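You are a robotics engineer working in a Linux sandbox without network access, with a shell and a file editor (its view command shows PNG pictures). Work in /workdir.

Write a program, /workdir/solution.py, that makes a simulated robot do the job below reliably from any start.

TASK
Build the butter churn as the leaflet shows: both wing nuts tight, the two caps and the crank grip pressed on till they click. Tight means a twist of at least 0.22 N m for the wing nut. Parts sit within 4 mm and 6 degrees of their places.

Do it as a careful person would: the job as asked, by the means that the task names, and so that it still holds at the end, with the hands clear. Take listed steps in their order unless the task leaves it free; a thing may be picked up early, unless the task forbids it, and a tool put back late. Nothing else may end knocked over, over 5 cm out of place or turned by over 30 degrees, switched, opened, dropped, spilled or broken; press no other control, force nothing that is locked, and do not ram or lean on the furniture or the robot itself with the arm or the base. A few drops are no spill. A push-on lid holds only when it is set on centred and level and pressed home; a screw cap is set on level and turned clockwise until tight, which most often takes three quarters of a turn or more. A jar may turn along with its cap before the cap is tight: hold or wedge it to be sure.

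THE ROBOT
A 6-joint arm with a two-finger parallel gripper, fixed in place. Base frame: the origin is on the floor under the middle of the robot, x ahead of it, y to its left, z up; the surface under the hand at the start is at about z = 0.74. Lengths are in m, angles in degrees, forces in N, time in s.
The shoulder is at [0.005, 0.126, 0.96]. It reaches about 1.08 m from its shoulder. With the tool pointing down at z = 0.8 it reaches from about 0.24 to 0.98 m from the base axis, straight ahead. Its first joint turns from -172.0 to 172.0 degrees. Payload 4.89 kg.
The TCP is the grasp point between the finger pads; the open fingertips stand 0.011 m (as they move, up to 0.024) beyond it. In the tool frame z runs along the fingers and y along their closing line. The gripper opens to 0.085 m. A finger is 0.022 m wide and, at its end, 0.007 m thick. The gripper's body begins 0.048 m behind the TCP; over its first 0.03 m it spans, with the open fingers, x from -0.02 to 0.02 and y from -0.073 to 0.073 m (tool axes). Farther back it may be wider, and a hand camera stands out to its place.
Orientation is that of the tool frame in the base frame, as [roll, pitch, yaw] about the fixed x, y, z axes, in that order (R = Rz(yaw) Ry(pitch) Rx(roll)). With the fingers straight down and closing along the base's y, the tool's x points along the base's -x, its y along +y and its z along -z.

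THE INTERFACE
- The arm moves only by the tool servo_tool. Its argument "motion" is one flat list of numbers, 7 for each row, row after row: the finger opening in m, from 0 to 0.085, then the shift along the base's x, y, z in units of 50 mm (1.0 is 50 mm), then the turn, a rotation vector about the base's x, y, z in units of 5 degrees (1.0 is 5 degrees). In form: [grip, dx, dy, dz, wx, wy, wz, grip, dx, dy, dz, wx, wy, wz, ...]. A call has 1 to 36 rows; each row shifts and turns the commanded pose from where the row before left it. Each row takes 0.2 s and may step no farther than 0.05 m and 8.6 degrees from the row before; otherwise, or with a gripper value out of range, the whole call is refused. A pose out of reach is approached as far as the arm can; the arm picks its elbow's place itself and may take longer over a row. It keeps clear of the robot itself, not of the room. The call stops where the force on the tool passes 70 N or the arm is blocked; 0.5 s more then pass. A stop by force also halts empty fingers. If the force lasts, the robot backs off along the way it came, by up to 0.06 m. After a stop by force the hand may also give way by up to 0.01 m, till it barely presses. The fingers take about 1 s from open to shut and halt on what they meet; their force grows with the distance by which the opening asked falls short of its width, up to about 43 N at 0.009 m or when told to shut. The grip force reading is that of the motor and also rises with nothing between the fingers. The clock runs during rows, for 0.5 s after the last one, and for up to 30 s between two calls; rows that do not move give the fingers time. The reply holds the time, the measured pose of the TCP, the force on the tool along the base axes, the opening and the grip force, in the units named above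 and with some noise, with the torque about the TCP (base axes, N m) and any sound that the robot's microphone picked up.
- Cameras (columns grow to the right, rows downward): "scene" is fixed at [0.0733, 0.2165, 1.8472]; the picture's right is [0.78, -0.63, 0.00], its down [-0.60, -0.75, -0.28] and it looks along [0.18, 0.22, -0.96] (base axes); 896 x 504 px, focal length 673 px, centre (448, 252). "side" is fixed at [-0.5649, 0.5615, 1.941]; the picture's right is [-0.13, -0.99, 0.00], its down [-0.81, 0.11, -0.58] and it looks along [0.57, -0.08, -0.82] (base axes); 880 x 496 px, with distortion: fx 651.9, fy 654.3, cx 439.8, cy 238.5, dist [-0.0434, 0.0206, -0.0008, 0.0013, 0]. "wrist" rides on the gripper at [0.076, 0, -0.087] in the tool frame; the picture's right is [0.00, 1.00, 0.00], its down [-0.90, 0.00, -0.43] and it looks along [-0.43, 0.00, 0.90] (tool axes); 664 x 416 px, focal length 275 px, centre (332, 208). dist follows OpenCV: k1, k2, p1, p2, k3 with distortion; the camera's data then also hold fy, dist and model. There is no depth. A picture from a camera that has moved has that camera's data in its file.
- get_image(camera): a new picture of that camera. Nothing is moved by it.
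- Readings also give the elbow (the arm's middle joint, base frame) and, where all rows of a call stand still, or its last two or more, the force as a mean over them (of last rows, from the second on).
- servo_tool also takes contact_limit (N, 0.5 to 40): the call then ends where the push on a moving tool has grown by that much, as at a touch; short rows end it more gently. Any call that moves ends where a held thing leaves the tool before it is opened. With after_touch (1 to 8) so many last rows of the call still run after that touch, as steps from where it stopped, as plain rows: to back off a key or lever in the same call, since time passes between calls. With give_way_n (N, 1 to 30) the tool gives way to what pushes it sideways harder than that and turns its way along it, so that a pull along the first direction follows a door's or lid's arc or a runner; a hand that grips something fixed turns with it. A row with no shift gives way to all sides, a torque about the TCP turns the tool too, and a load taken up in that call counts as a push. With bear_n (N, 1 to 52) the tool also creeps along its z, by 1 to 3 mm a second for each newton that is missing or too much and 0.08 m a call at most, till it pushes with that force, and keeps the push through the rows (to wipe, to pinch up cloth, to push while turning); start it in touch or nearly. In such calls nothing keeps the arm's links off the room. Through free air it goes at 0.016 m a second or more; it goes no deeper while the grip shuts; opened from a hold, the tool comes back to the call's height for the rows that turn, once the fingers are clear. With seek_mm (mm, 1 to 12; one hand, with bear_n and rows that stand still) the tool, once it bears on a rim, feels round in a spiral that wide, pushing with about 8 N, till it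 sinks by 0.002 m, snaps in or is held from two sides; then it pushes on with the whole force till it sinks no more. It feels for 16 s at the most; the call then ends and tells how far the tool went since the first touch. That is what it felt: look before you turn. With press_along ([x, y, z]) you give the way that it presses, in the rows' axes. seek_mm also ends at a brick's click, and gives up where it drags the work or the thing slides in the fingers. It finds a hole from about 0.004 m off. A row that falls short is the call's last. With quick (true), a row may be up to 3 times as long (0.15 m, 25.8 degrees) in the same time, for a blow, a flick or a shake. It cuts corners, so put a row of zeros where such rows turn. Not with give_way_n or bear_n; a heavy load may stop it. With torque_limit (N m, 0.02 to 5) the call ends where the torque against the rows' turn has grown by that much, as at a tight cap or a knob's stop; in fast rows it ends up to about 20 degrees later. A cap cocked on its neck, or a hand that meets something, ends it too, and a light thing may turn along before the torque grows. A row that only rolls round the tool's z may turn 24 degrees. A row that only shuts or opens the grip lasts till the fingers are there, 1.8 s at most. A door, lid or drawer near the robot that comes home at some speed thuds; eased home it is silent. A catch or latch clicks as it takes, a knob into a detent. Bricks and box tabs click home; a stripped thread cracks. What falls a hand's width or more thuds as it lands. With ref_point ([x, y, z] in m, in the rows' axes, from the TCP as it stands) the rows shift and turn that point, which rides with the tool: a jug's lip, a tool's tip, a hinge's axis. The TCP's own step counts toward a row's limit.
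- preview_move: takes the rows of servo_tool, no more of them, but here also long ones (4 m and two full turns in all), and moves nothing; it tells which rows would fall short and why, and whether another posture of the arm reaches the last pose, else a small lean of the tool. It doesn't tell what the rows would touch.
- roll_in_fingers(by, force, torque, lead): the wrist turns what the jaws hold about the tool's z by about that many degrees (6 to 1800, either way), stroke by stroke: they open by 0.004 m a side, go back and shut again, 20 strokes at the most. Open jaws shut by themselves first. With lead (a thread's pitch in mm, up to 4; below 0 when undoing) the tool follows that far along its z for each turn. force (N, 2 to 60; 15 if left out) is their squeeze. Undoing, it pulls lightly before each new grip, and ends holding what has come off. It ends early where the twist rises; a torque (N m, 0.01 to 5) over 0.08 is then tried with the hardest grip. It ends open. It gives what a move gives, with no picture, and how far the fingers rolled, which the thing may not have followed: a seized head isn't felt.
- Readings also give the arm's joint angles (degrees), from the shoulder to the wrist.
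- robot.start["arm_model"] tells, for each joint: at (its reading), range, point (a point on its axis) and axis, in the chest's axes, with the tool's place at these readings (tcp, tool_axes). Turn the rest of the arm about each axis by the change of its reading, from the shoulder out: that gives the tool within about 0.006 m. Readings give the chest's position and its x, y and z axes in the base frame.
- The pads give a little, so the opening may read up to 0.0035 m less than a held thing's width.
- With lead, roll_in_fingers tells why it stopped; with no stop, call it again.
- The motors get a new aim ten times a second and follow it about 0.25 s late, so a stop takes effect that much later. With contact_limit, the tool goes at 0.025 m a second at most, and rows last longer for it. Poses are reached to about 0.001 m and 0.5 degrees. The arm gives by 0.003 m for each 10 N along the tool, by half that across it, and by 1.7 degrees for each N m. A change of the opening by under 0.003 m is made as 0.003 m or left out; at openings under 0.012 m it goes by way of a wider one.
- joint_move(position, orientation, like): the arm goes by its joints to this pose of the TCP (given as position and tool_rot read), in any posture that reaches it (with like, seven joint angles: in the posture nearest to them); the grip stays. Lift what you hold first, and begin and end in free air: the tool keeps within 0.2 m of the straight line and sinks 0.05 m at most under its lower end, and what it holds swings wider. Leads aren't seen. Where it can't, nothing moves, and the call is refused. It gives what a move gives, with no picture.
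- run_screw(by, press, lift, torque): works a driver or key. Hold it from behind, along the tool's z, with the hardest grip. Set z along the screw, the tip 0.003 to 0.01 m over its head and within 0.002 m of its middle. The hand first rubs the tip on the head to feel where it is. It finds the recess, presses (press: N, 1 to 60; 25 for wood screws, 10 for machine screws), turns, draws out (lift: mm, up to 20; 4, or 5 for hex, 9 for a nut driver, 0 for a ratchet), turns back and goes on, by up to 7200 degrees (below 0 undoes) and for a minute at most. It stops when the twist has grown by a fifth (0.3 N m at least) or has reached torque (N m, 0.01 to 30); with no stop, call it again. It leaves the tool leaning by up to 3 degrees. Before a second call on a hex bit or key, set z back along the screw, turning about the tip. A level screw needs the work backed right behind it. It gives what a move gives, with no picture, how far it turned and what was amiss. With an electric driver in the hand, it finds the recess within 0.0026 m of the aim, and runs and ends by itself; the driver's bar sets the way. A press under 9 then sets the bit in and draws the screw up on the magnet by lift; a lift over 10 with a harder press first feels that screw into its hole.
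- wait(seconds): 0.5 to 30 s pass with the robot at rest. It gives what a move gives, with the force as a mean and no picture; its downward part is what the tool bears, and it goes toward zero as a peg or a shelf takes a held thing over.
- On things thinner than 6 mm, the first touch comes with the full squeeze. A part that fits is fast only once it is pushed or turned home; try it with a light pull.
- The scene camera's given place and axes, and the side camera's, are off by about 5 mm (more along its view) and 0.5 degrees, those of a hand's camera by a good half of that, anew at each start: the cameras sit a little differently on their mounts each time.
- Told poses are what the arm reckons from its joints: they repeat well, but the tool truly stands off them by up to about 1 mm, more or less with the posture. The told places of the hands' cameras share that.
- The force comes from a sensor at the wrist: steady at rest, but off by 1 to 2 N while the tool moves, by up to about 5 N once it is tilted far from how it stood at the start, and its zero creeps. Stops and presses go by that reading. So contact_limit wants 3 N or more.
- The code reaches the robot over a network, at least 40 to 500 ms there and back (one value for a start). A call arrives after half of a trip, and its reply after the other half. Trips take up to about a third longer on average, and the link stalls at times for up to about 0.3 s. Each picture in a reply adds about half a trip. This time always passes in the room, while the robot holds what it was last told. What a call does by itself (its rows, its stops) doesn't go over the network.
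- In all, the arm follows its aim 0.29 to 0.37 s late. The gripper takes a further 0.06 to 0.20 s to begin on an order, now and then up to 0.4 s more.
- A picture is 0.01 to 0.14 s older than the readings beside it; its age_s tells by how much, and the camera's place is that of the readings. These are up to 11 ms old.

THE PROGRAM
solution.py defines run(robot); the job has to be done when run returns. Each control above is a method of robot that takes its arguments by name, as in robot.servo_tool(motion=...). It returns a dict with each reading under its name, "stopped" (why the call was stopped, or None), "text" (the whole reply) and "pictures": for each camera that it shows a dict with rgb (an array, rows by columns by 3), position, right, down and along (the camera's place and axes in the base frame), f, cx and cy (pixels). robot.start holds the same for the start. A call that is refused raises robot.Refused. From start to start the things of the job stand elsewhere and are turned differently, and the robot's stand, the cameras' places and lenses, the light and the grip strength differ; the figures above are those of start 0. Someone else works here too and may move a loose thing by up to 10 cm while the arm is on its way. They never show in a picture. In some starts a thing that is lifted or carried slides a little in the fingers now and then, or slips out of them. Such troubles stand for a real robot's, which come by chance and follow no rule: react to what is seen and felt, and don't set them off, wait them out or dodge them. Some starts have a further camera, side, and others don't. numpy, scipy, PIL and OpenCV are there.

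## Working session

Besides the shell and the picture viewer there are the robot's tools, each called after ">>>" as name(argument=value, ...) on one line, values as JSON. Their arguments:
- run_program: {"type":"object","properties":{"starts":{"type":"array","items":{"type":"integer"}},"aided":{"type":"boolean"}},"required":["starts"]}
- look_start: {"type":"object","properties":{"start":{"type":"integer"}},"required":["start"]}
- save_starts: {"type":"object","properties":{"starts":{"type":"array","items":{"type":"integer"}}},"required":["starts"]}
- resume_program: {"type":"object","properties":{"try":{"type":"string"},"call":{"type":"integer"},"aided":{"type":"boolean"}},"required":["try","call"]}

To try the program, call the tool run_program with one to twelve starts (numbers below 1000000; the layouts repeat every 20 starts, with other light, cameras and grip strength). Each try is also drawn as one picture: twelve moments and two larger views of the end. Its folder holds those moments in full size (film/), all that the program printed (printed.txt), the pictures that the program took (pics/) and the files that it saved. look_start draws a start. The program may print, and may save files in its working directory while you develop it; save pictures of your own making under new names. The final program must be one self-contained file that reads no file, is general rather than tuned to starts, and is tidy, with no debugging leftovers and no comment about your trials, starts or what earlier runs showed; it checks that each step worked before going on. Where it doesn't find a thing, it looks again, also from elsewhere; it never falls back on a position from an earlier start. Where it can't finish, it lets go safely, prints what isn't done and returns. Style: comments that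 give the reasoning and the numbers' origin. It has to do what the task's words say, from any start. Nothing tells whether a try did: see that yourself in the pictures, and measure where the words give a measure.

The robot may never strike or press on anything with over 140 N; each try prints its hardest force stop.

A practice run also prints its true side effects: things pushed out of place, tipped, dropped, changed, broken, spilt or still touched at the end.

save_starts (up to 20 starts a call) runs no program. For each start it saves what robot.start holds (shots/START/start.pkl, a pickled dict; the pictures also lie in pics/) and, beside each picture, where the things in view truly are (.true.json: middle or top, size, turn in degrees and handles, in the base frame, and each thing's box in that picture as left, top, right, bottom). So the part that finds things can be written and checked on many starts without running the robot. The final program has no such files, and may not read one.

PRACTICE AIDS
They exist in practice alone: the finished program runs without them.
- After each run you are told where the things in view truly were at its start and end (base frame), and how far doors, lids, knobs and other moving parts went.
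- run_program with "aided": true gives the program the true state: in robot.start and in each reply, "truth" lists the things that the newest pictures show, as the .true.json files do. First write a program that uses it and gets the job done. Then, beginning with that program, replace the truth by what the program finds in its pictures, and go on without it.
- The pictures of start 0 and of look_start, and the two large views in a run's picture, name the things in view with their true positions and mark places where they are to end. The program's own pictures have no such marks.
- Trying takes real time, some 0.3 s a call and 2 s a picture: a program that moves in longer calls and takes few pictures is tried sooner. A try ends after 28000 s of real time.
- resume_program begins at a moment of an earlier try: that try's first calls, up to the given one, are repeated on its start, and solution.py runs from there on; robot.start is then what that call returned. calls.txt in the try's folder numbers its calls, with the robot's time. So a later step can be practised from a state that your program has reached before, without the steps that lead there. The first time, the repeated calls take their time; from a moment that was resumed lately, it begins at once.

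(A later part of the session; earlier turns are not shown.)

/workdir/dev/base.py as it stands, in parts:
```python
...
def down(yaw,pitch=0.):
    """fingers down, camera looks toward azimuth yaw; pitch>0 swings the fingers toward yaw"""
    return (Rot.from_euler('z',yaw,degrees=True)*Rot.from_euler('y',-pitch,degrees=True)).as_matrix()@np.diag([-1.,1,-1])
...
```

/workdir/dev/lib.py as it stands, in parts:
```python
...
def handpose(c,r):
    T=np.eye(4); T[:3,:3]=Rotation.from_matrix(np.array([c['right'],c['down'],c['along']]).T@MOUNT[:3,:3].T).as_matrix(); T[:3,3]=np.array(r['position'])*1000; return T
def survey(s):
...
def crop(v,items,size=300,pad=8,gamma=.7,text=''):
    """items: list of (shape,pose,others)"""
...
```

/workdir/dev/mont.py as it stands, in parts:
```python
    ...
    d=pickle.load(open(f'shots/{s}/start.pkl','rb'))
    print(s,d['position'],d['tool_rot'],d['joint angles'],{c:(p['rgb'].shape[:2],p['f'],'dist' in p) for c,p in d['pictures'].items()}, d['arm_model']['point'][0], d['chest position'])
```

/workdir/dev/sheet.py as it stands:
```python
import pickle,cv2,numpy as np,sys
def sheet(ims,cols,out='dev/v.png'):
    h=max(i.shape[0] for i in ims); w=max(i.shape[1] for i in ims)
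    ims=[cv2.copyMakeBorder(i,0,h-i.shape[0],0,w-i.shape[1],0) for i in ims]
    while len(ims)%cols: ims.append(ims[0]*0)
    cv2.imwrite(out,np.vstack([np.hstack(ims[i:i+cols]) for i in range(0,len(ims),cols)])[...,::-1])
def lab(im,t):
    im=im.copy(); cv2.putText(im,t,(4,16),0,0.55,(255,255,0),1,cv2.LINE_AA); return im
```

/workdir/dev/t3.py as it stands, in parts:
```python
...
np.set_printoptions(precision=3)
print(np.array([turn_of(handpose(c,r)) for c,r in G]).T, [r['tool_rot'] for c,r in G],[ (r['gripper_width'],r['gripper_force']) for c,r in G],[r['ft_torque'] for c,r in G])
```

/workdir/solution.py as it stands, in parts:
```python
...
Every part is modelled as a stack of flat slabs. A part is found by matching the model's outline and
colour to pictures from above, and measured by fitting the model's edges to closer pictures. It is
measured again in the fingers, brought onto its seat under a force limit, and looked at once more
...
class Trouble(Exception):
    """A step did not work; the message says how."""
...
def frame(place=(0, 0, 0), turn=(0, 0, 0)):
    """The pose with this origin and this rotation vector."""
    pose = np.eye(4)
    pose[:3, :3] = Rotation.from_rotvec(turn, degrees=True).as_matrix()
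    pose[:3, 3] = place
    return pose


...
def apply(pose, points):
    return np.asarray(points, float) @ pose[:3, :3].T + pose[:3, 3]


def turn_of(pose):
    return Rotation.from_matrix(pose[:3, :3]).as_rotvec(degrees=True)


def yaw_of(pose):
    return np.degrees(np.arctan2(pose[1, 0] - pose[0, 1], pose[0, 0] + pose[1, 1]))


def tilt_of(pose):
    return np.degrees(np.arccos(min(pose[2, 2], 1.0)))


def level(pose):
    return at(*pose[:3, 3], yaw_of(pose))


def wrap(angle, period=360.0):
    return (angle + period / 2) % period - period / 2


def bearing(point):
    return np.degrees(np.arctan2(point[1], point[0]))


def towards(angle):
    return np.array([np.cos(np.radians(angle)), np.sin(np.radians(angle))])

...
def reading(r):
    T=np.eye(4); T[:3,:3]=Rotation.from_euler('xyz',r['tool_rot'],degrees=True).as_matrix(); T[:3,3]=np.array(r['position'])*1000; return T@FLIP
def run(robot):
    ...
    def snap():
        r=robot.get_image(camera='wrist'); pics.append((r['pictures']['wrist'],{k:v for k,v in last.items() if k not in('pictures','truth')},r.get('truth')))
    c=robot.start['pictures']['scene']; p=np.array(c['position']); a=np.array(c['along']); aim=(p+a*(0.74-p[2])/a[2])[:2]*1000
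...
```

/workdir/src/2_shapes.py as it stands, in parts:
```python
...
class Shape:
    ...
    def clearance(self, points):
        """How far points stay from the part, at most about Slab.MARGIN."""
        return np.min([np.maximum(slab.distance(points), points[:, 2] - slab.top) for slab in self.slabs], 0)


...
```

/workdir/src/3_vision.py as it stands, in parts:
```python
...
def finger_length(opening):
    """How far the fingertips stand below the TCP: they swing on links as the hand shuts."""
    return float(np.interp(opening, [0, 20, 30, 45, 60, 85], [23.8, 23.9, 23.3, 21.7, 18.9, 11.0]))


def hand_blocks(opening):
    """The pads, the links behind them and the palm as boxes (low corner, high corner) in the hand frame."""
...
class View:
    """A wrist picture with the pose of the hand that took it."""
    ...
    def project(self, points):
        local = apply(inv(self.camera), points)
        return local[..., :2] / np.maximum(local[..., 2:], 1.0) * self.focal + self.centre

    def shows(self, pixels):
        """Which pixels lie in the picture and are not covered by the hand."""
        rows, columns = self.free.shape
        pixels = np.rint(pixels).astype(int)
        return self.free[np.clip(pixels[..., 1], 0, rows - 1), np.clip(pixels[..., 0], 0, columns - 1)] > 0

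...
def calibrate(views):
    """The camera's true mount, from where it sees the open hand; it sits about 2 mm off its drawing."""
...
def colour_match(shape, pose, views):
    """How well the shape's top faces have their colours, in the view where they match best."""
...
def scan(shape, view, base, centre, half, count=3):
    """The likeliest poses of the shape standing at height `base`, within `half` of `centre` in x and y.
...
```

```bash
cd /workdir; cat > src/4_arm.py <<'E'
# --------------------------------------------------------------------------------------------- arm

def shoulder_angle(point):
    """The first joint's angle with the TCP above `point`: its axis is at x = 60, the wrist 134 beside the arm."""
    offset = np.asarray(point)[:2] - [60, 0]
    return bearing(offset) - np.degrees(np.arcsin(min(134 / norm(offset), 1)))


def wrist_roll(hand):
    """The last joint's angle; it stops at about 170 either way."""
    return wrap(shoulder_angle(hand[:3, 3]) - yaw_of(hand))


def within_reach(hand):
    """The pose, drawn in or pushed out to where the arm reaches with the fingers down.

    Upper arm and forearm span 817 from the shoulder at z = 960 to a wrist 242 above and 100 behind the TCP.
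    """
    offset = hand[:2, 3] - [60, 0]
    farthest = np.hypot(np.sqrt(812 ** 2 - (hand[2, 3] + 242 - 960) ** 2) + 100, 134)
    return at(*offset * (np.clip(norm(offset), 260, farthest) / norm(offset) - 1)) @ hand


class Arm:
    """Moves the hand and keeps its latest readings."""

    def __init__(self, robot):
        self.robot, self.mount, self.opening = robot, MOUNT, OPEN
        self.read(robot.start)
        self.aim = self.pose   # rows add to the commanded pose, which the readings miss by up to 0.6

    def read(self, reply):
        tool = frame(1000 * np.array(reply["position"]))
        tool[:3, :3] = Rotation.from_euler("xyz", reply["tool_rot"], degrees=True).as_matrix()
        self.pose = tool @ inv(TOOL)
        self.width = 1000 * reply["gripper_width"]
        self.force, self.torque = np.array(reply["ft_force"]), np.array(reply["ft_torque"])
        self.stopped, self.text = reply["stopped"], reply["text"]

    def run(self, poses, **limits):
        """Sends one row for each pose. Returns whether the robot cut the call short."""
        for first in range(0, len(poses), 36):
            rows = []
            for pose in poses[first:first + 36]:
                rows += [self.opening / 1000, *(pose - self.aim)[:3, 3] / 50, *turn_of(pose @ inv(self.aim)) / 5]
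                self.aim = pose
            self.read(self.robot.servo_tool(motion=[float(value) for value in rows], **limits))
            if self.stopped or "bear_n" in limits:
                self.aim = self.pose
                return bool(self.stopped)
        return False

    def path(self, goal, pace, ease=False):
        """Poses on the straight way to `goal`, at most `pace` and 8 degrees apart, rolling the way the wrist can."""
        start = self.aim
        swing = (shoulder_angle(goal[:3, 3]) - shoulder_angle(start[:3, 3])) - (wrist_roll(goal) - wrist_roll(start))
        leans = [turn_of(inv(level(pose)) @ pose) for pose in (start, goal)]
        count = max(norm((goal - start)[:3, 3]) / pace, (abs(swing) + norm(leans[1] - leans[0])) / 8)
        shares = np.linspace(0, 1, int(count * (1.6 if ease else 1)) + 2)[1:]
        if ease:
            shares = (1 - np.cos(np.pi * shares)) / 2
        return [at(*(start + share * (goal - start))[:3, 3], yaw_of(start) + share * swing)
                @ frame(turn=leans[0] + share * (leans[1] - leans[0])) for share in shares]

    def move(self, goal, pace=45):
        """Goes to `goal` through free air, and rests there for two rows so that the readings are steady."""
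        if self.run(self.path(goal, pace, ease=True) + [goal] * 2):
            raise Trouble(f"a move was cut short ({self.stopped})")
        if norm((self.pose - goal)[:3, 3]) > 4:
            self.aim = self.pose
            raise Trouble("the arm fell short of its aim")

    def feel(self, goal, limit, pace=4):
        """Goes slowly towards `goal` until the push has grown by `limit`. Returns whether it has."""
        return self.run(self.path(goal, pace), contact_limit=limit)

    def lift(self, height, pace=45):
        self.move(at(z=height) @ self.aim, pace)

    def set_opening(self, opening):
        self.opening = float(np.clip(opening, 0, OPEN))
        self.run([self.aim] * 3)

    def settle(self, goal, point, tolerance):
        """Brings `point` (hand frame) to within `tolerance` of where `goal` has it, in x and y.

        The arm ends each move up to 0.6 off its aim and ignores smaller corrections, but the readings
        show the miss, and it differs with each approach. So the hand steps aside and comes back.
        """
        self.move(goal)
        for turn in range(0, 20 * 137, 137):
            if norm((apply(self.pose, point) - apply(goal, point))[:2]) < tolerance * (1 + turn / 2000):
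                break
            self.run([at(*3 * towards(turn), 1) @ goal, goal, goal, goal])

    def look(self):
        picture = self.robot.get_image(camera="wrist")["pictures"]["wrist"]
        hand = self.pose.copy()
        # The picture's axes tell the hand's turn more finely than the readings' tenths of a degree.
        axes = np.transpose([picture["right"], picture["down"], picture["along"]])
        hand[:3, :3] = Rotation.from_matrix(axes @ MOUNT[:3, :3].T).as_matrix()
        return View(picture, hand, self.mount, self.width)

E
cat > src/5_bench.py <<'E'
# ------------------------------------------------------------------------------------------- bench

TABLE = 740.0
SURVEY_HEIGHT = 1020.0   # of the TCP: the fingertips pass over the leaflet, the tallest thing on the table
KIT = [POT, LID, SEAT, BRIDGE, WHEEL, DASHER, DASHER, GEAR, WASHER, BUSH, GRIP, SPACER, AXLE_CAP, SHAFT_CAP,
       NUT, NUT, SHAFT]
# Turns by which a part's larger features repeat, so that only a small one (pin, square) tells them apart.
NEAR_TWINS = {WHEEL: (-12, 12), GEAR: (-30, 30), DASHER: (-60, 60), SHAFT: (-30, 30)}


class Thing:
    """A part on the bench and where it was last seen."""

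    def __init__(self, shape, pose):
        self.shape, self.pose, self.built = shape, pose, False

    def covers(self, pose):
        return self.shape.clearance(apply(inv(self.pose), [[*pose[:2, 3], self.pose[2, 3]]]))[0] < 0 \
            or norm((pose - self.pose)[:2, 3]) < min(self.shape.radius, 50)


def identify(shape, pose, views, others):
    """Fits the shape near `pose` to the nearest views. Returns the pose and a score from 0 to 1."""
    middle = apply(pose, [0, 0, shape.height / 2])
    views = sorted((view for view in views if view.shows(view.project(middle))),
                   key=lambda view: norm(view.eye[:2] - middle[:2]))[:4]
    if len(views) < 2:   # only from two places can a thing be told from its picture on the leaflet
        return pose, 0.0
    lean = 6 if shape is BRIDGE else 0   # long enough to lie across a tray's rim
    pose, share = fit(shape, pose, views, (3, 3, 5, lean, lean, 5 if shape.period else 0), others,
                      reaches=(8, 6, 4, 3, 2, 2) if shape.radius > 45 else (4, 3, 2, 2))
    return pose, share * np.sqrt(colour_match(shape, pose, views))


def best_twin(shape, pose, views, spread, others):
    """Like fit, but also tries the turns at which the shape looks nearly the same."""
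    return max((fit(shape, pose @ at(yaw=turn), views, spread, others, reaches=(3, 2, 2))
                for turn in (0, *NEAR_TWINS.get(shape, ()))), key=lambda result: result[1])


class Bench:
    """Knows where things are, and moves the hand between them."""

    def __init__(self, robot):
        self.arm = Arm(robot)
        self.things = []
        self.held, self.in_hand = None, None

    def others(self, thing=None):
        """What may be in the way of `thing`, the part in the fingers included."""
        if self.held:
            self.held.pose = self.arm.pose @ self.in_hand
        return [other for other in self.things if other is not thing]

    def safe_height(self, start, end):
        """The lowest TCP height at which the hand and its load pass over everything between two places."""
        hang, girth = finger_length(self.arm.width), 60.0
        if self.held:
            hang = max(hang, -self.in_hand[2, 3]) + self.held.shape.radius * np.sin(np.radians(tilt_of(self.in_hand)))
            girth = max(girth, norm(self.in_hand[:2, 3]) + self.held.shape.radius)
        way, height = np.linspace(start[:2, 3], end[:2, 3], 40), TABLE + 30 + hang
        for thing in self.others(self.held):
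            gap = norm(way - thing.pose[:2, 3], axis=1).min() - thing.shape.radius
            top = thing.pose[2, 3] + thing.shape.height + 15
            # The camera stands out to 110 from the fingers, but no lower than 50 above the TCP.
            height = max(height, top + hang if gap < girth + 10 else top - 50 if gap < 120 else 0)
        return height

    def travel(self, goal):
        """Up, across and down to `goal`."""
        start = self.arm.aim
        height = max(self.safe_height(start, goal), start[2, 3], goal[2, 3])
        for pose in (start, goal):
            corner = within_reach(at(z=height - pose[2, 3]) @ pose)
            if min(norm((corner - end)[:3, 3]) for end in (start, goal)) > 1:
                self.arm.move(corner)
        self.arm.move(goal)

    def survey(self, places, heading):
        """Pictures from high above these places, with the hand open."""
        views = []
        self.arm.opening = OPEN
        for place in places:
            self.travel(within_reach(at(*place[:2], SURVEY_HEIGHT, heading)))
            views.append(self.arm.look())
        return views

    def spot(self, shape, views, searched):
        """Looks for a loose part of this shape, not yet known, in the `searched` ones of the views."""
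        base = TABLE if shape is STAND else TABLE + (10 if shape in (SEAT, WASHER, BRIDGE) else 4)   # on sticks, on a tray
        tried, best, best_score = [], None, 0.42   # true parts score 0.5 to 0.9, look-alikes under 0.4
        for view in searched:
            for pose in scan(shape, view, base, view.hand[:2, 3], 230):
                if any(thing.covers(pose) for thing in self.things) or any(norm(pose - old) < 2 for old in tried):
                    continue
                tried.append(pose)
                pose, score = identify(shape, pose, views, self.things)
                if score > best_score and TABLE - 4 < pose[2, 3] < TABLE + 35:
                    best, best_score = pose, score
        if best is None:
            return None
        self.things.append(Thing(shape, best))
        return self.things[-1]

    def search(self, shape, around):
        """Looks for a part from above `around`, then from ever farther off."""
        views = []
        for distance, count in ((40, 2), (200, 6), (400, 12)):
            for angle in bearing(around) + 90 + np.arange(count) * 360 / count:
                place = around[:2] + distance * towards(angle)
                views += self.survey([place], bearing(place))
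                thing = len(views) > 1 and self.spot(shape, views, views[-2:])
                if thing:
                    return thing, views
        raise Trouble(f"the {shape.name} is nowhere to be seen")

    def take_stock(self):
        """Finds the stand and the parts beside it, and calibrates the camera on the way."""
        # The scene camera was put up to watch the work, so the search begins where it points.
        scene = self.arm.robot.start["pictures"]["scene"]
        eye, along = 1000 * np.array(scene["position"]), np.array(scene["along"])
        self.arm.lift(max(SURVEY_HEIGHT - self.arm.pose[2, 3], 0))
        stand, views = self.search(STAND, eye + along * (TABLE - eye[2]) / along[2])
        # The stand looks the same from both sides; its y axis is taken to point away from the robot.
        if abs(wrap(yaw_of(stand.pose) + 90 - bearing(stand.pose[:2, 3]))) > 90:
            stand.pose = stand.pose @ at(yaw=180)
        stand.built = True
        # One view covers about 400 x 300; these overlap, so that all within an arm's length is seen twice.
        places = [(side * x, y, 0) for side in (-1, 1) for x, y in ((210, -150), (380, -110), (380, 60), (210, 60))[::-side]]
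        sides = self.survey(apply(stand.pose, places), yaw_of(stand.pose) + 90)
        views += sides
        self.arm.mount, _ = calibrate(views)
        for view in views:
            view.mount = self.arm.mount
        stand.pose, _ = identify(STAND, stand.pose, views, ())
        for shape in KIT:
            self.spot(shape, views, sides)

E
cat > src/6_job.py <<'E'
# --------------------------------------------------------------------------------------------- job

class Step:
    """One part's way from the tray to its seat.

    seat:    the part it ends on, and where its origin then is in that part's frame
    peg:     likewise for what its underside meets first on the way down
    width:   what the pads close on
    tips:    the fingertips' height above the part's underside
    holds:   where the hand may take it: (x, y, heading) in the part's frame
    heading: the hand's best heading at the seat, in the stand's frame (90 is away from the robot)
    """

    def __init__(self, shape, seat, peg, width, tips, holds=None, heading=90, play=0.3):
        self.shape, self.seat, self.peg, self.width, self.tips = shape, seat, peg, width, tips
        self.holds = holds or [(0, 0, turn) for turn in range(0, 360, 15)]
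        self.heading, self.play = heading, play


def by_wall(radius):
    """Holds with one finger inside a ring's wall and one outside."""
    return [(*radius * towards(turn - 90), turn) for turn in range(0, 360, 15)]


SHAFT_TIP = (SHAFT, (0, 0, 173))
AXLE_TIP = (BRIDGE, (0, AXLE_Y, 50))
STEPS = [
    Step(SEAT, (STAND, (0, 0, 20)), (STAND, (0, 0, 31)), 14.4, 1.5, by_wall(42.9), 35, play=1),
    Step(POT, (STAND, (0, 0, 25)), (STAND, (0, 0, 31)), 1.2, 75, by_wall(57.4), 35, play=1),
    Step(SHAFT, (POT, (0, 0, 2)), (POT, (0, 0, 17.3)), 8, 128, [(0, 0, turn) for turn in (45, 135, 225, 315)], 45),
    Step(DASHER, (SHAFT, (0, 0, 21)), SHAFT_TIP, 24, 13),
    Step(SPACER, (SHAFT, (0, 0, 41)), SHAFT_TIP, 21.7, 10),
    Step(DASHER, (SHAFT, (0, 0, 61)), SHAFT_TIP, 24, 13),
    Step(LID, (POT, (0, 0, 99)), SHAFT_TIP, 26.8, 12),
    Step(BRIDGE, (STAND, (0, 0, 156)), (STAND, (0, 0, 179.5)), 31.7, 1.5,
         [(x, 0, turn) for x in (-30, 30) for turn in (0, 180)]),
    Step(WASHER, (BRIDGE, (0, AXLE_Y, 12)), AXLE_TIP, 26, 0.8),
    Step(BUSH, (BRIDGE, (0, 0, 3)), SHAFT_TIP, 23.3, 8.5),
    Step(NUT, (STAND, (POST_X, 0, 168)), (STAND, (POST_X, 0, 179.5)), 16.4, 3, [(0, 0, 0), (0, 0, 180)]),
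    Step(NUT, (STAND, (-POST_X, 0, 168)), (STAND, (-POST_X, 0, 179.5)), 16.4, 3, [(0, 0, 0), (0, 0, 180)]),
    Step(GEAR, (BUSH, (0, 0, 12)), SHAFT_TIP, 19.4, 13.5),
    Step(WHEEL, (BRIDGE, (0, AXLE_Y, 16)), AXLE_TIP, 24.9, 13.5),
    Step(AXLE_CAP, (BRIDGE, (0, AXLE_Y, 40)), AXLE_TIP, 21.3, 3),
    Step(SHAFT_CAP, (SHAFT, (0, 0, 163)), SHAFT_TIP, 16.3, 3),
    Step(GRIP, (WHEEL, (0, CRANK_Y, 12)), (WHEEL, (0, CRANK_Y, 34.3)), 18.6, 17),
]


def hand_points(opening):
    """Points all over the hand and its camera, in the hand frame."""
    blocks = [*hand_blocks(opening), np.array([(-105, -30, 55), (-20, 30, 110)]), np.array([(-40, -40, 80), (40, 40, 90)])]
    return np.vstack([np.stack(np.meshgrid(*(np.linspace(a, b, int((b - a) / 7) + 2) for a, b in zip(low, high))),
                               -1).reshape(-1, 3) for low, high in blocks])


class Job(Bench):
    """Takes the parts one by one and builds them in."""

    def built(self, shape):
        return next(thing for thing in self.things if thing.shape is shape and thing.built)

    def spot_on(self, where):
        """The level pose, turned like the stand, at a point given in a built part's frame."""
        shape, point = where
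        return at(*apply(self.built(shape).pose, point), yaw_of(self.built(STAND).pose))

    def room(self, hand, opening, things):
        """How far the hand stays from these things."""
        points = apply(hand, hand_points(opening))
        return min(thing.shape.clearance(apply(inv(thing.pose), points)).min() for thing in things)

    def seated_hand(self, step, in_hand):
        """The hand's pose with the part on its seat, in the turn that suits the hand best."""
        seat, period = self.spot_on(step.seat), step.shape.period or 5
        hands = [seat @ at(yaw=turn) @ inv(in_hand) for turn in np.arange(0, 360, period)]
        return min(hands, key=lambda hand: abs(wrap(yaw_of(hand) - yaw_of(seat) - step.heading)))

    def choose_hold(self, step, thing):
        """The hand's pose in the part's frame: clear of the neighbours, camera towards the robot if it can be."""
        options = []
        for x, y, turn in step.holds:
            hold = at(x, y, step.tips + finger_length(step.width), turn)
            hand, seated = thing.pose @ hold, self.seated_hand(step, inv(hold))
            if max(abs(wrist_roll(hand)), abs(wrist_roll(seated))) > 160 or norm(within_reach(hand) - hand) > 0.1:
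                continue
            room = self.room(hand, step.width + 16, self.others(thing))
            own = self.room(hand, step.width + 16, [thing])
            cost = (abs(wrap(yaw_of(hand) - bearing(hand[:2, 3])))
                    + abs(wrap(yaw_of(seated) - yaw_of(self.built(STAND).pose) - step.heading))
                    + 30 * max(10 - room, 0) + 100 * max(1 - own, 0) + 0.5 * norm(hand[:2, 3]))
            options.append((cost, len(options), hold))
        if not options:
            raise Trouble(f"the {step.shape.name} lies out of reach")
        return min(options)[2]

    def overlook(self, point, heading, radius=0.0, aside=0.0):
        """A picture from as straight above `point` as shows all within `radius` of it."""
        distance = max(130.0, 2 * radius)
        # The picture's edge is 11 degrees behind the vertical.
        back = max(radius + 8 - 0.19 * distance, 0)
        hand = at(*point, heading) @ at(-MOUNT[0, 3] - back, aside, distance - MOUNT[2, 3])
        hand[2, 3] = max(hand[2, 3], self.safe_height(hand, at(*point)))
        self.travel(within_reach(hand))
        return self.arm.look()

    def measure(self, thing, views, spread, **options):
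        spread = np.array(spread, float)
        spread[5] *= thing.shape.period != ROUND
        pose, share = fit(thing.shape, thing.pose, views, spread, self.others(thing), **options)
        return pose, share

    def pick(self, step):
        arm, shape = self.arm, step.shape
        thing = next((thing for thing in self.things if thing.shape is shape and not thing.built), None)
        if thing is None:
            thing, _ = self.search(shape, self.built(STAND).pose[:3, 3])
        lean = 2 if shape is BRIDGE else 0
        spread = (2, 2, 2, lean, lean, 3)
        heading = yaw_of(thing.pose @ self.choose_hold(step, thing))
        views = [self.overlook(apply(thing.pose, [0, 0, shape.height]), heading, shape.radius)]
        thing.pose, share = self.measure(thing, views, (2, 2, 0.3, lean / 4, lean / 4, 3))
        if shape in NEAR_TWINS:
            thing.pose, share = best_twin(shape, thing.pose, views, (1, 1, 0.3, 0, 0, 2), self.others(thing))
        hold = self.choose_hold(step, thing)
        above = at(z=min(shape.height - step.tips, 40) + 6)
        arm.opening = step.width + 16
        self.travel(thing.pose @ above @ hold)
        views.append(arm.look())
        thing.pose, share = self.measure(thing, views, spread, reaches=(4, 3, 2, 2))
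        arm.settle(thing.pose @ above @ hold, (0, 0, -20), 0.5)
        if arm.feel(thing.pose @ hold, 6):
            print("touch")
        arm.set_opening(step.width - 10)
        in_hand = inv(arm.pose) @ thing.pose
        in_hand[1, 3] = inv(hold)[1, 3]
        self.held, self.in_hand = thing, in_hand
        arm.lift(25, pace=10)
        self.check_hold(arm.look(), (0.7, 0.5, 0.3, 1, 1, 2))
        return thing

    def check_hold(self, view, spread):
        spread = np.array(spread, float)
        spread[5] *= self.held.shape.period != ROUND
        pose, share = fit(self.held.shape, view.hand @ self.in_hand, [view], spread, pivot=view.hand @ at(z=-18))
        self.in_hand = inv(view.hand) @ pose

    def bring(self, step):
        """Carries the part to just above its peg and lines it up."""
        arm, host = self.arm, self.built(step.peg[0])
        heading = yaw_of(self.seated_hand(step, self.in_hand))
        views = [self.overlook(self.spot_on(step.peg)[:3, 3], heading, aside=45 * (step.shape is BRIDGE))]
        spread = (0.3, 0.3, 0.3, 1.5, 1.5, 3) if host.shape is SHAFT else (1, 1, 0.3, 0, 0, 0.3)
        host.pose, share = self.measure(host, views, spread)

        def hover():
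            return self.spot_on(step.peg) @ at(z=4) @ inv(self.spot_on(step.seat)) @ self.seated_hand(step, self.in_hand)

        self.travel(hover())
        view = arm.look()
        self.check_hold(view, (0.3, 0.2, 0.3, 0.5, 0.5, 1))
        host.pose, share = self.measure(host, [view], np.array(spread) / 4, reaches=(3, 2, 2))
        arm.settle(hover(), self.in_hand[:3, 3], step.play)

E
cat > dev/debug.py <<'E'

# ======================================================================= development hooks only
import pickle, os, time, traceback, sys
np.set_printoptions(precision=2, suppress=True, linewidth=170)
SHAPES = {s.name: s for s in [STAND, *KIT]}
LOG = open('log.txt', 'w'); CROPS = []; VIEWS = []
def log(*a): print(*a, file=LOG, flush=True)
def six(T): return np.r_[T[:3, 3], turn_of(inv(level(T)) @ T)[:2], yaw_of(T)]
class Proxy:
    def __init__(s, r, n): s.r, s.n, s.start, s.Refused = r, n, r.start, r.Refused
    def __getattr__(s, name):
        def f(**k):
            s.n += 1; r = getattr(s.r, name)(**k)
            lim = {a: b for a, b in k.items() if a != 'motion'}
            if name != 'get_image':
                extra = [l for l in r['text'].split('\n') if l.split(':')[0] not in KNOWN]
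                if lim or extra or r['stopped'] or VERBOSE: log(f'   #{s.n}', name[:5], lim, np.array(r['position']) * 1000, 'yaw', round(wrap(r['tool_rot'][2] + 180), 1), 'F', r['ft_force'], 'T', r['ft_torque'], 'w', round(r['gripper_width'] * 1000, 1), r['gripper_force'], extra or '')
            return r
        return f
KNOWN = {'clock', 'position', 'tool_rot', 'ft_force', 'ft_torque', 'gripper_width', 'gripper_force', 'joint angles', 'elbow', "joints allow a turn about the tool's z of", 'chest position', 'chest axes'}
VERBOSE = False
_fit = fit
def fit(shape, pose, views, spread, others=(), pivot=None, **k):
    out, share = _fit(shape, pose, views, spread, others, pivot, **k)
    who = sys._getframe(1).f_code.co_name
    if who not in ('identify', '<genexpr>'):
        v = views[-1]; ref = inv(v.hand) if pivot is not None and who != 'measure' else np.eye(4)
        log(f'  {len(CROPS)} {who} {shape.name} v{[getattr(x, "n", -1) for x in views]} {share:.2f}', six(ref @ out), 'd', six(ref @ out) - six(ref @ pose))
        CROPS.append((v.n, shape.name, out, [(o.shape.name, o.pose.copy()) for o in others], share, pose))
    return out, share
_look = Arm.look
def look(self):
    r = self.robot; got = []
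    class Tap:
        def get_image(s, **k): got.append(r.get_image(**k)); return got[0]
    self.robot = Tap()
    try: v = _look(self)
    finally: self.robot = r
    v.n = len(VIEWS); VIEWS.append((got[0]['pictures']['wrist'], v.hand, v.opening)); return v
Arm.look = look
def save(job, tag):
    a = job.arm
    pickle.dump(dict(n=a.robot.n, things=[(t.shape.name, t.pose, t.built) for t in job.things], held=job.things.index(job.held) if job.held else None,
                     rest={k: v for k, v in job.__dict__.items() if k not in ('arm', 'things', 'held')}, arm={k: v for k, v in a.__dict__.items() if k != 'robot'}), open(f'state_{tag}.pkl', 'wb'))
    log(f'== {tag} call {a.robot.n} t={time.time() - T0:.0f}')
def load(robot, path):
    S = pickle.load(open(path, 'rb')); job = Job(Proxy(robot, S['n'])); job.arm.__dict__.update(S['arm']); job.__dict__.update(S['rest'])
    for n, p, b in S['things']: job.things.append(Thing(SHAPES[n], p)); job.things[-1].built = b
    job.held = None if S['held'] is None else job.things[S['held']]
    return job
T0 = time.time()
def finish(job):
    pickle.dump((VIEWS, CROPS, job.arm.mount), open('views.pkl', 'wb'))
E
cat > dev/x.py <<'E'
def run(robot):
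    global VERBOSE
    job = Job(Proxy(robot, 0))
    try:
        job.take_stock()
        for t in job.things: log(t.shape.name, six(t.pose))
        save(job, '0')
        for k in range(3): job.arm.read(job.arm.robot.wait(seconds=.5)); log(job.arm.pose[:3,3], job.arm.torque)
        VERBOSE = True
        for i, step in enumerate(STEPS[:3]):
            thing = job.pick(step); save(job, f'{i}p')
            job.bring(step); save(job, f'{i}b')
            arm = job.arm; goal = job.seated_hand(step, job.in_hand)
            arm.feel(at(z=-3) @ goal, 5)
            log('left', (arm.pose - goal)[:3, 3])
            thing.pose = job.spot_on(step.seat); thing.built = True; job.held = None
            arm.set_opening(step.width + 10); arm.lift(job.safe_height(arm.aim, arm.aim) - arm.aim[2, 3])
            views = [arm.look(), job.overlook(apply(thing.pose, [0, 0, thing.shape.height]), yaw_of(arm.aim), thing.shape.radius)]
            thing.pose, _ = job.measure(thing, views, (2, 2, 2, 1, 1, 3))
            save(job, str(i + 1))
    except Exception: traceback.print_exc(file=LOG); print(traceback.format_exc()[-600:])
    finish(job)
E
cat > dev/build.sh <<'E'
#!/bin/sh
# build.sh [x.py]: solution.py from src/, with the dev hooks and a driver appended when one is named
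cd /workdir; if [ -n "$1" ]; then cat src/[0-9]_*.py dev/debug.py "$1" > solution.py; else cat src/[0-9]_*.py > solution.py; fi; python3 -m py_compile solution.py
E
cat > dev/show.py <<'E'
"""show.py RUN a-b|a,b,c [size] : crops of logged fits;  show.py RUN v1,v2 : whole views"""
from lib import *
SH={s.name:s for s in [STAND,*KIT]}
run=glob.glob(f'/workdir/runs/{sys.argv[1]}*')[0]; V,C,mount=pickle.load(open(run+'/views.pkl','rb'))
view=lambda n:View(V[n][0],V[n][1],mount,V[n][2])
if __name__=='__main__':
    ims=[]; size=int(sys.argv[3]) if len(sys.argv)>3 else 260
    for a in sys.argv[2].split(','):
        if a[0]=='v': ims.append(lab(V[int(a[1:])][0]['rgb'],a)); continue
        for i in range(int(a.split('-')[0]),min(int(a.split('-')[-1])+1,len(C))):
            n,name,pose,oth,share,_=C[i]; ims.append(crop(view(n),[(SH[name],pose,[Thing(SH[k],p) for k,p in oth])],size,text=f'{i} {share:.2f}'))
    sheet(ims,max(1,min(len(ims),1330//max(i.shape[1] for i in ims))),'/workdir/dev/v.png')
E
chmod +x dev/build.sh; dev/build.sh dev/x.py
```

```text
(no output)
```

>>> run_program(starts=[0])

```text
start 0: the program ran to its end; ended at 133 s after 66 calls; force stops 0; side effects: none; picture: runs/011_start0/film.png
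truly, at the start (base frame, m): churn stand middle [0.273, 0.418, 0.83], turned -34.0 degrees; rubber seat middle [0.174, 0.703, 0.754], turned -31.0 degrees; churn pot middle [0.042, 0.778, 0.796], turned -31.0 degrees; square shaft middle [0.098, 0.51, 0.83], turned -31.0 degrees; wooden dasher middle [0.035, 0.56, 0.754], turned -31.0 degrees; wooden dasher middle [0.114, 0.613, 0.754], turned -31.0 degrees; wooden spacer middle [0.359, 0.209, 0.754], turned -43.0 degrees; splash lid middle [-0.044, 0.642, 0.754], turned -31.0 degrees; churn bridge middle [0.587, 0.285, 0.777], turned -43.0 degrees; flanged bush middle [0.403, 0.256, 0.75], turned -43.0 degrees; small gear middle [0.41, 0.161, 0.756], turned -43.0 degrees; thrust washer middle [0.454, 0.209, 0.754], turned -43.0 degrees; crank wheel middle [0.519, 0.08, 0.761], turned -43.0 degrees; wing nut middle [0.458, 0.308, 0.753], turned 27.0 degrees; wing nut middle [0.51, 0.273, 0.753], turned 27.0 degrees; shaft cap middle [0.506, 0.181, 0.751], turned -43.0 degrees
truly, at the end (base frame, m): churn stand middle [0.273, 0.418, 0.83], turned -34.0 degrees; rubber seat middle [0.273, 0.417, 0.766], turned -105.0 degrees; churn pot middle [0.042, 0.778, 0.796], turned -31.0 degrees; square shaft middle [0.098, 0.51, 0.83], turned -31.0 degrees; wooden dasher middle [0.035, 0.56, 0.754], turned -31.0 degrees; wooden dasher middle [0.114, 0.613, 0.754], turned -31.0 degrees; wooden spacer middle [0.359, 0.209, 0.754], turned -43.0 degrees; splash lid middle [-0.044, 0.642, 0.754], turned -31.0 degrees; churn bridge middle [0.587, 0.285, 0.777], turned -43.0 degrees; flanged bush middle [0.403, 0.256, 0.75], turned -43.0 degrees; small gear middle [0.41, 0.161, 0.756], turned -43.0 degrees; thrust washer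 middle [0.454, 0.209, 0.754], turned -43.0 degrees; crank wheel middle [0.519, 0.08, 0.761], turned -43.0 degrees; wing nut middle [0.458, 0.308, 0.753], turned 27.0 degrees; wing nut middle [0.51, 0.273, 0.753], turned 27.0 degrees; shaft cap middle [0.506, 0.181, 0.751], turned -43.0 degrees
~~~~~~^^^^^^^^^^^^^^^^^^^^^^^^^^^^^^^^^^^^^^
  File "solution.py", line 699, in search
    views += self.survey([place], bearing(place))
             ~~~~~~~~~~~^^^^^^^^^^^^^^^^^^^^^^^^^
  File "solution.py", line 672, in survey
    self.travel(within_reach(at(*place[:2], SURVEY_HEIGHT, heading)))
    ~~~~~~~~~~~^^^^^^^^^^^^^^^^^^^^^^^^^^^^^^^^^^^^^^^^^^^^^^^^^^^^^^
  File "solution.py", line 665, in travel
    self.arm.move(goal)
    ~~~~~~~~~~~~~^^^^^^
  File "solution.py", line 556, in move
    raise Trouble("the arm fell short of its aim")
<run_path>.Trouble: the arm fell short of its aim
```

```bash
cd /workdir; cut -c1-220 runs/011_start0/log.txt | head -70; tail -12 runs/011_start0/calls.txt | cut -c1-200; wc -l solution.py
```

```text
   #1 servo {} [ 521.4  347.4 1036.6] yaw 0.0 F [0.1, 0.1, 0.1] T [-0.02, 0.02, 0.0] w 85.1 0.1 ['mean force: [-0.05, 0.0, -0.01]']
   #2 servo {} [ 244.8  493.8 1036.8] yaw 63.4 F [0.2, -0.3, -0.3] T [0.05, 0.02, 0.01] w 85.1 0.0 ['mean force: [0.12, -0.23, -0.28]']
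   #3 servo {} [ 244.5  493.5 1020.1] yaw 63.4 F [0.3, 0.2, -0.1] T [-0.02, 0.05, 0.01] w 85.1 0.1 ['mean force: [0.27, 0.17, -0.02]']
   #5 servo {} [ 313.2  452.5 1020. ] yaw 55.5 F [-0.1, 0.0, -0.1] T [-0.01, -0.02, 0.0] w 85.1 0.2 ['mean force: [0.05, -0.2, -0.04]']
   #7 servo {} [  15.3  411.7 1020.2] yaw 55.5 F [0.4, 0.1, -0.3] T [0.0, 0.06, 0.0] w 85.1 0.1 ['mean force: [0.28, 0.11, -0.13]']
   #9 servo {} [-101.7  541.5 1020.2] yaw 55.5 F [0.5, -0.5, -0.5] T [0.08, 0.06, 0.0] w 85.1 0.1 ['mean force: [0.38, -0.05, -0.08]']
   #11 servo {} [  -5.   681.4 1019.8] yaw 55.5 F [0.3, -0.3, 0.2] T [0.04, 0.03, 0.0] w 85.1 0.0 ['mean force: [-0.04, -0.23, 0.13]']
   #13 servo {} [ 134.9  584.4 1020.4] yaw 55.5 F [-0.3, 0.3, -0.4] T [-0.05, -0.04, 0.0] w 85.1 0.0 ['mean force: [-0.22, 0.28, -0.17]']
   #15 servo {} [ 480.2  345.5 1020.1] yaw 55.5 F [-0.2, 0.6, -0.3] T [-0.08, -0.02, 0.0] w 85.1 0.0 ['mean force: [-0.02, 0.54, -0.23]']
   #17 servo {} [ 620.1  249.5 1020.4] yaw 55.5 F [-0.2, 0.2, -0.4] T [-0.05, -0.03, 0.0] w 85.1 0.1 ['mean force: [-0.14, 0.17, -0.35]']
   #19 servo {} [ 523.3  109.2 1020. ] yaw 55.5 F [-0.1, 0.0, -0.4] T [0.0, -0.02, 0.0] w 85.1 0.1 ['mean force: [-0.14, 0.09, -0.34]']
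   #21 servo {} [ 360.2  172.9 1019.9] yaw 55.5 F [0.4, -0.4, 0.0] T [0.07, 0.04, 0.0] w 85.1 0.0 ['mean force: [0.3, -0.22, -0.21]']
stand [273.12 417.43 740.93  -0.    -0.   -34.49]
splash lid [-43.14 641.69 744.26   0.    -0.    -0.  ]
rubber seat [174.7  702.58 751.81  -0.     0.     0.  ]
bridge [603.89 303.61 752.17   0.37  -0.15 -42.99]
crank wheel [518.38  79.92 744.43   0.    -0.   -42.99]
dasher [ 35.38 559.2  743.42   0.    -0.   148.9 ]
dasher [114.49 612.88 743.43   0.     0.   148.79]
small gear [409.36 160.87 744.35  -0.    -0.    77.08]
thrust washer [453.83 208.43 752.08   0.     0.    -0.  ]
flanged bush [402.65 256.06 744.39   0.     0.    -0.  ]
crank grip [620.88 148.62 743.18  -0.    -0.    -0.  ]
spacer [358.27 208.37 744.73   0.    -0.    -0.  ]
black cap [578.32 188.14 743.83  -0.    -0.    -0.  ]
yellow cap [505.45 180.8  743.19   0.    -0.    -0.  ]
wing nut [457.46 307.71 743.86   0.    -0.    27.51]
wing nut [509.55 272.64 744.     0.    -0.    28.11]
shaft [ 98.89 509.14 745.1   -0.     0.   -25.36]
== 0 call 22 t=80
   #23 wait {'seconds': 0.5} [ 360.3  172.9 1019.9] yaw 55.5 F [0.5, -0.4, -0.1] T [0.06, 0.07, 0.0] w 85.1 0.1 ['mean force: [0.4, -0.43, 0.02]']
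[ 360.3  172.9 1019.9] [0.06 0.07 0.  ]
   #24 wait {'seconds': 0.5} [ 360.3  172.9 1019.9] yaw 55.5 F [0.2, -0.4, 0.1] T [0.07, 0.03, -0.01] w 85.1 0.0 ['mean force: [0.38, -0.4, 0.03]']
[ 360.3  172.9 1019.9] [ 0.07  0.03 -0.01]
   #25 wait {'seconds': 0.5} [ 360.3  172.9 1019.9] yaw 55.5 F [0.4, -0.3, -0.4] T [0.05, 0.05, 0.0] w 85.1 0.0 ['mean force: [0.36, -0.39, 0.05]']
[ 360.3  172.9 1019.9] [0.05 0.05 0.  ]
   #26 servo {} [ 185.3  743.7 1019.8] yaw 74.9 F [0.3, -0.6, 0.1] T [0.1, 0.04, 0.0] w 85.1 0.1 ['mean force: [0.3, -0.37, -0.12]']
   #27 servo {} [185.4 744.  799.7] yaw 74.9 F [0.2, -0.2, 0.1] T [0.04, 0.02, 0.01] w 85.1 0.0 ['mean force: [0.24, 0.04, 0.05]']
  0 measure rubber seat v[10] 0.62 [174.45 703.04 751.27  -0.     0.    -0.  ] d [-0.25  0.46 -0.54 -0.   -0.   -0.  ]
   #29 servo {} [215.3 691.8 800.4] yaw 74.9 F [-0.3, 0.0, -0.2] T [-0.01, -0.05, 0.0] w 30.4 0.2 ['mean force: [-0.05, -0.12, -0.2]']
   #30 servo {} [215.2 691.6 786.1] yaw 74.9 F [-0.3, -0.2, 0.3] T [0.05, -0.04, 0.01] w 30.4 0.1 ['mean force: [-0.02, 0.04, 0.19]']
  1 measure rubber seat v[10, 11] 0.63 [174.37 703.04 751.32  -0.    -0.    -0.  ] d [-0.08 -0.    0.05 -0.   -0.    0.  ]
   #32 servo {} [215.3 691.6 786.2] yaw 74.9 F [-0.1, -0.1, 0.1] T [0.03, -0.02, 0.01] w 30.4 0.2 ['mean force: [-0.02, -0.01, 0.36]']
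   #33 servo {} [215.2 691.6 786.2] yaw 74.9 F [0.0, 0.1, -0.3] T [0.01, 0.01, 0.0] w 30.4 0.1 ['mean force: [0.05, -0.15, -0.36]']
   #34 servo {} [215.  691.8 786.6] yaw 74.9 F [0.4, -0.1, -0.2] T [0.01, 0.05, 0.0] w 30.4 0.0 ['mean force: [0.24, 0.01, -0.36]']
   #35 servo {} [215.  691.4 786.5] yaw 74.9 F [0.5, -0.2, -0.4] T [0.03, 0.07, 0.0] w 30.4 0.1 ['mean force: [0.07, -0.03, -0.06]']
   #36 servo {} [215.1 691.6 786.6] yaw 74.9 F [-0.1, -0.2, -0.3] T [0.04, -0.01, -0.01] w 30.4 0.0 ['mean force: [-0.08, -0.15, -0.17]']
   #37 servo {} [214.9 691.7 786.5] yaw 74.9 F [0.1, 0.2, 0.1] T [-0.02, 0.02, 0.0] w 30.4 0.0 ['mean force: [0.09, 0.09, 0.01]']
   #38 servo {} [215.  691.8 786.3] yaw 74.9 F [0.3, -0.4, 0.0] T [0.07, 0.03, -0.01] w 30.4 0.0 ['mean force: [-0.02, -0.2, 0.03]']
   #39 servo {} [215.1 692.2 786.6] yaw 74.9 F [0.1, -0.1, -0.2] T [0.02, 0.02, 0.01] w 30.4 0.1 ['mean force: [-0.13, -0.12, -0.15]']
   #40 servo {} [214.9 691.7 786.4] yaw 74.9 F [0.0, -0.6, -0.4] T [0.09, 0.0, 0.0] w 30.4 0.1 ['mean force: [0.18, -0.31, -0.21]']
   #41 servo {} [215.3 691.6 786.5] yaw 74.9 F [0.4, 0.2, -0.3] T [0.0, 0.04, -0.01] w 30.4 0.1 ['mean force: [0.27, -0.1, 0.0]']
   #42 servo {'contact_limit': 6} [215.  691.5 776.4] yaw 74.9 F [0.1, 0.2, 0.5] T [-0.02, 0.0, 0.01] w 30.4 0.0 
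   #43 servo {} [215.  691.5 776.4] yaw 74.9 F [0.1, 0.0, 0.5] T [0.04, 0.05, 0.01] w 15.6 41.1 ['mean force: [-0.03, 0.2, 0.45]']
   #44 servo {} [215.6 691.9 801.6] yaw 74.9 F [0.1, 0.0, -0.6] T [0.0, -0.01, -0.01] w 15.6 40.9 ['mean force: [0.01, 0.03, -0.8]']
  2 check_hold rubber seat v[12] 0.56 [  0.56  42.64 -25.26   0.44  -0.22 -74.9 ] d [ 0.05 -0.26 -0.11  0.56 -0.15 -0.  ]
== 0p call 45 t=114
   #46 servo {} [215.2 691.5 961.5] yaw 74.9 F [0.1, -0.2, -0.5] T [0.03, -0.01, -0.01] w 15.6 42.1 ['mean force: [0.26, -0.36, -0.43]']
   #47 servo {} [349.  418.5 961. ] yaw 0.3 F [0.0, 0.2, 0.1] T [-0.05, 0.0, 0.0] w 15.6 41.4 ['mean force: [-0.2, 0.24, -0.01]']
  3 measure stand v[13] 0.53 [272.11 417.   740.74  -0.    -0.   -33.89] d [-1.01 -0.43 -0.19 -0.   -0.    0.61]
   #49 servo {} [272.  374.3 960.9] yaw 0.8 F [0.2, 0.4, -0.2] T [-0.06, 0.03, 0.0] w 15.6 41.2 ['mean force: [0.09, 0.03, -0.45]']
   #50 servo {} [272.  374.1 801.2] yaw 0.8 F [0.0, -0.1, 0.4] T [0.01, 0.0, 0.01] w 15.6 41.4 ['mean force: [0.02, 0.03, 0.0]']
  4 check_hold rubber seat v[14] 0.54 [  0.52  42.6  -24.99   0.33  -0.16 -74.9 ] d [-0.04 -0.04  0.27 -0.11  0.06 -0.  ]
  5 measure stand v[14] 0.47 [273.64 417.76 740.84  -0.     0.   -33.96] d [ 1.53  0.77  0.1  -0.    0.   -0.07]
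   #52 servo {} [273.5 374.5 801.3] yaw 0.8 F [-0.1, 0.0, -0.2] T [-0.02, -0.02, 0.0] w 15.6 41.3 ['mean force: [-0.1, 0.02, -0.05]']
== 0b call 52 t=126
   #53 servo {'contact_limit': 5} [273.5 374.7 800. ] yaw 0.8 F [-0.1, 0.3, 0.3] T [-0.08, 0.02, 0.0] w 15.6 41.1 ["stopped in row 2: the force on the tool changed by as much as was asked; the commanded pose now lies on 
left [-0.47 -0.43 14.22]
   #54 servo {} [273.5 374.8 800.1] yaw 0.8 F [0.2, -0.1, -0.1] T [0.01, 0.03, 0.0] w 24.4 0.1 ['mean force: [0.06, -0.03, -0.1]']
   #55 servo {} [273.5 374.6 959.2] yaw 0.8 F [0.0, -0.4, -0.7] T [0.06, -0.01, 0.0] w 24.4 0.1 ['mean force: [0.07, -0.24, -0.2]']
55 117.8 s servo_tool
56 117.9 s get_image
57 119.6 s servo_tool
58 119.7 s get_image
59 121.4 s servo_tool
60 125.0 s servo_tool
61 125.1 s get_image
62 126.8 s servo_tool
63 126.9 s get_image
64 130.1 s servo_tool
65 130.2 s get_image
66 132.5 s servo_tool
964 solution.py
```

```bash
cd /workdir; grep -A12 '#53' runs/011_start0/log.txt | cut -c1-420 | sed 's/mean force.*//' ; python3 dev/show.py 011 3,5,v14,v15,6 660
```

```text
   #53 servo {'contact_limit': 5} [273.5 374.7 800. ] yaw 0.8 F [-0.1, 0.3, 0.3] T [-0.08, 0.02, 0.0] w 15.6 41.1 ["stopped in row 2: the force on the tool changed by as much as was asked; the commanded pose now lies on the row's line, as far along as the tool got"]
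left [-0.47 -0.43 14.22]
   #54 servo {} [273.5 374.8 800.1] yaw 0.8 F [0.2, -0.1, -0.1] T [0.01, 0.03, 0.0] w 24.4 0.1 ['
   #55 servo {} [273.5 374.6 959.2] yaw 0.8 F [0.0, -0.4, -0.7] T [0.06, -0.01, 0.0] w 24.4 0.1 ['
   #57 servo {} [316.5 418.9 958.7] yaw 0.8 F [-0.2, -0.4, -0.1] T [0.05, -0.05, 0.0] w 24.4 0.1 ['
  6 measure rubber seat v[15, 16] 0.61 [272.55 415.92 764.89  -0.18   0.15 -33.96] d [-1.08 -1.84  4.05 -0.18  0.15  0.  ]
== 1 call 58 t=130
   #59 servo {} [ 316.5  418.9 1019.8] yaw 0.8 F [0.0, 0.3, -0.5] T [-0.03, -0.02, -0.01] w 84.9 0.1 ['
   #60 servo {} [ 240.3  440.1 1020.2] yaw 61.5 F [0.3, -0.1, 0.1] T [0.02, 0.04, 0.0] w 84.9 0.1 ['
   #62 servo {} [ 306.8  395.8 1019.9] yaw 52.3 F [0.3, 0.1, 0.1] T [-0.02, 0.03, 0.0] w 84.9 0.1 ['
   #64 servo {} [ 105.8  527.8 1020.3] yaw 78.7 F [0.6, -0.3, -0.2] T [0.06, 0.06, -0.01] w 84.9 0.1 ['
   #66 servo {} [  98.4  384.3 1019.6] yaw 75.3 F [-0.1, 0.5, -0.1] T [-0.07, -0.02, 0.0] w 84.9 0.1 ["out of reach, approached as far as the arm can: row 6 (row 6: the arm would meet the robot's body; short by 0.027 m and 1.0 degrees)"]
Traceback (most recent call last):
```

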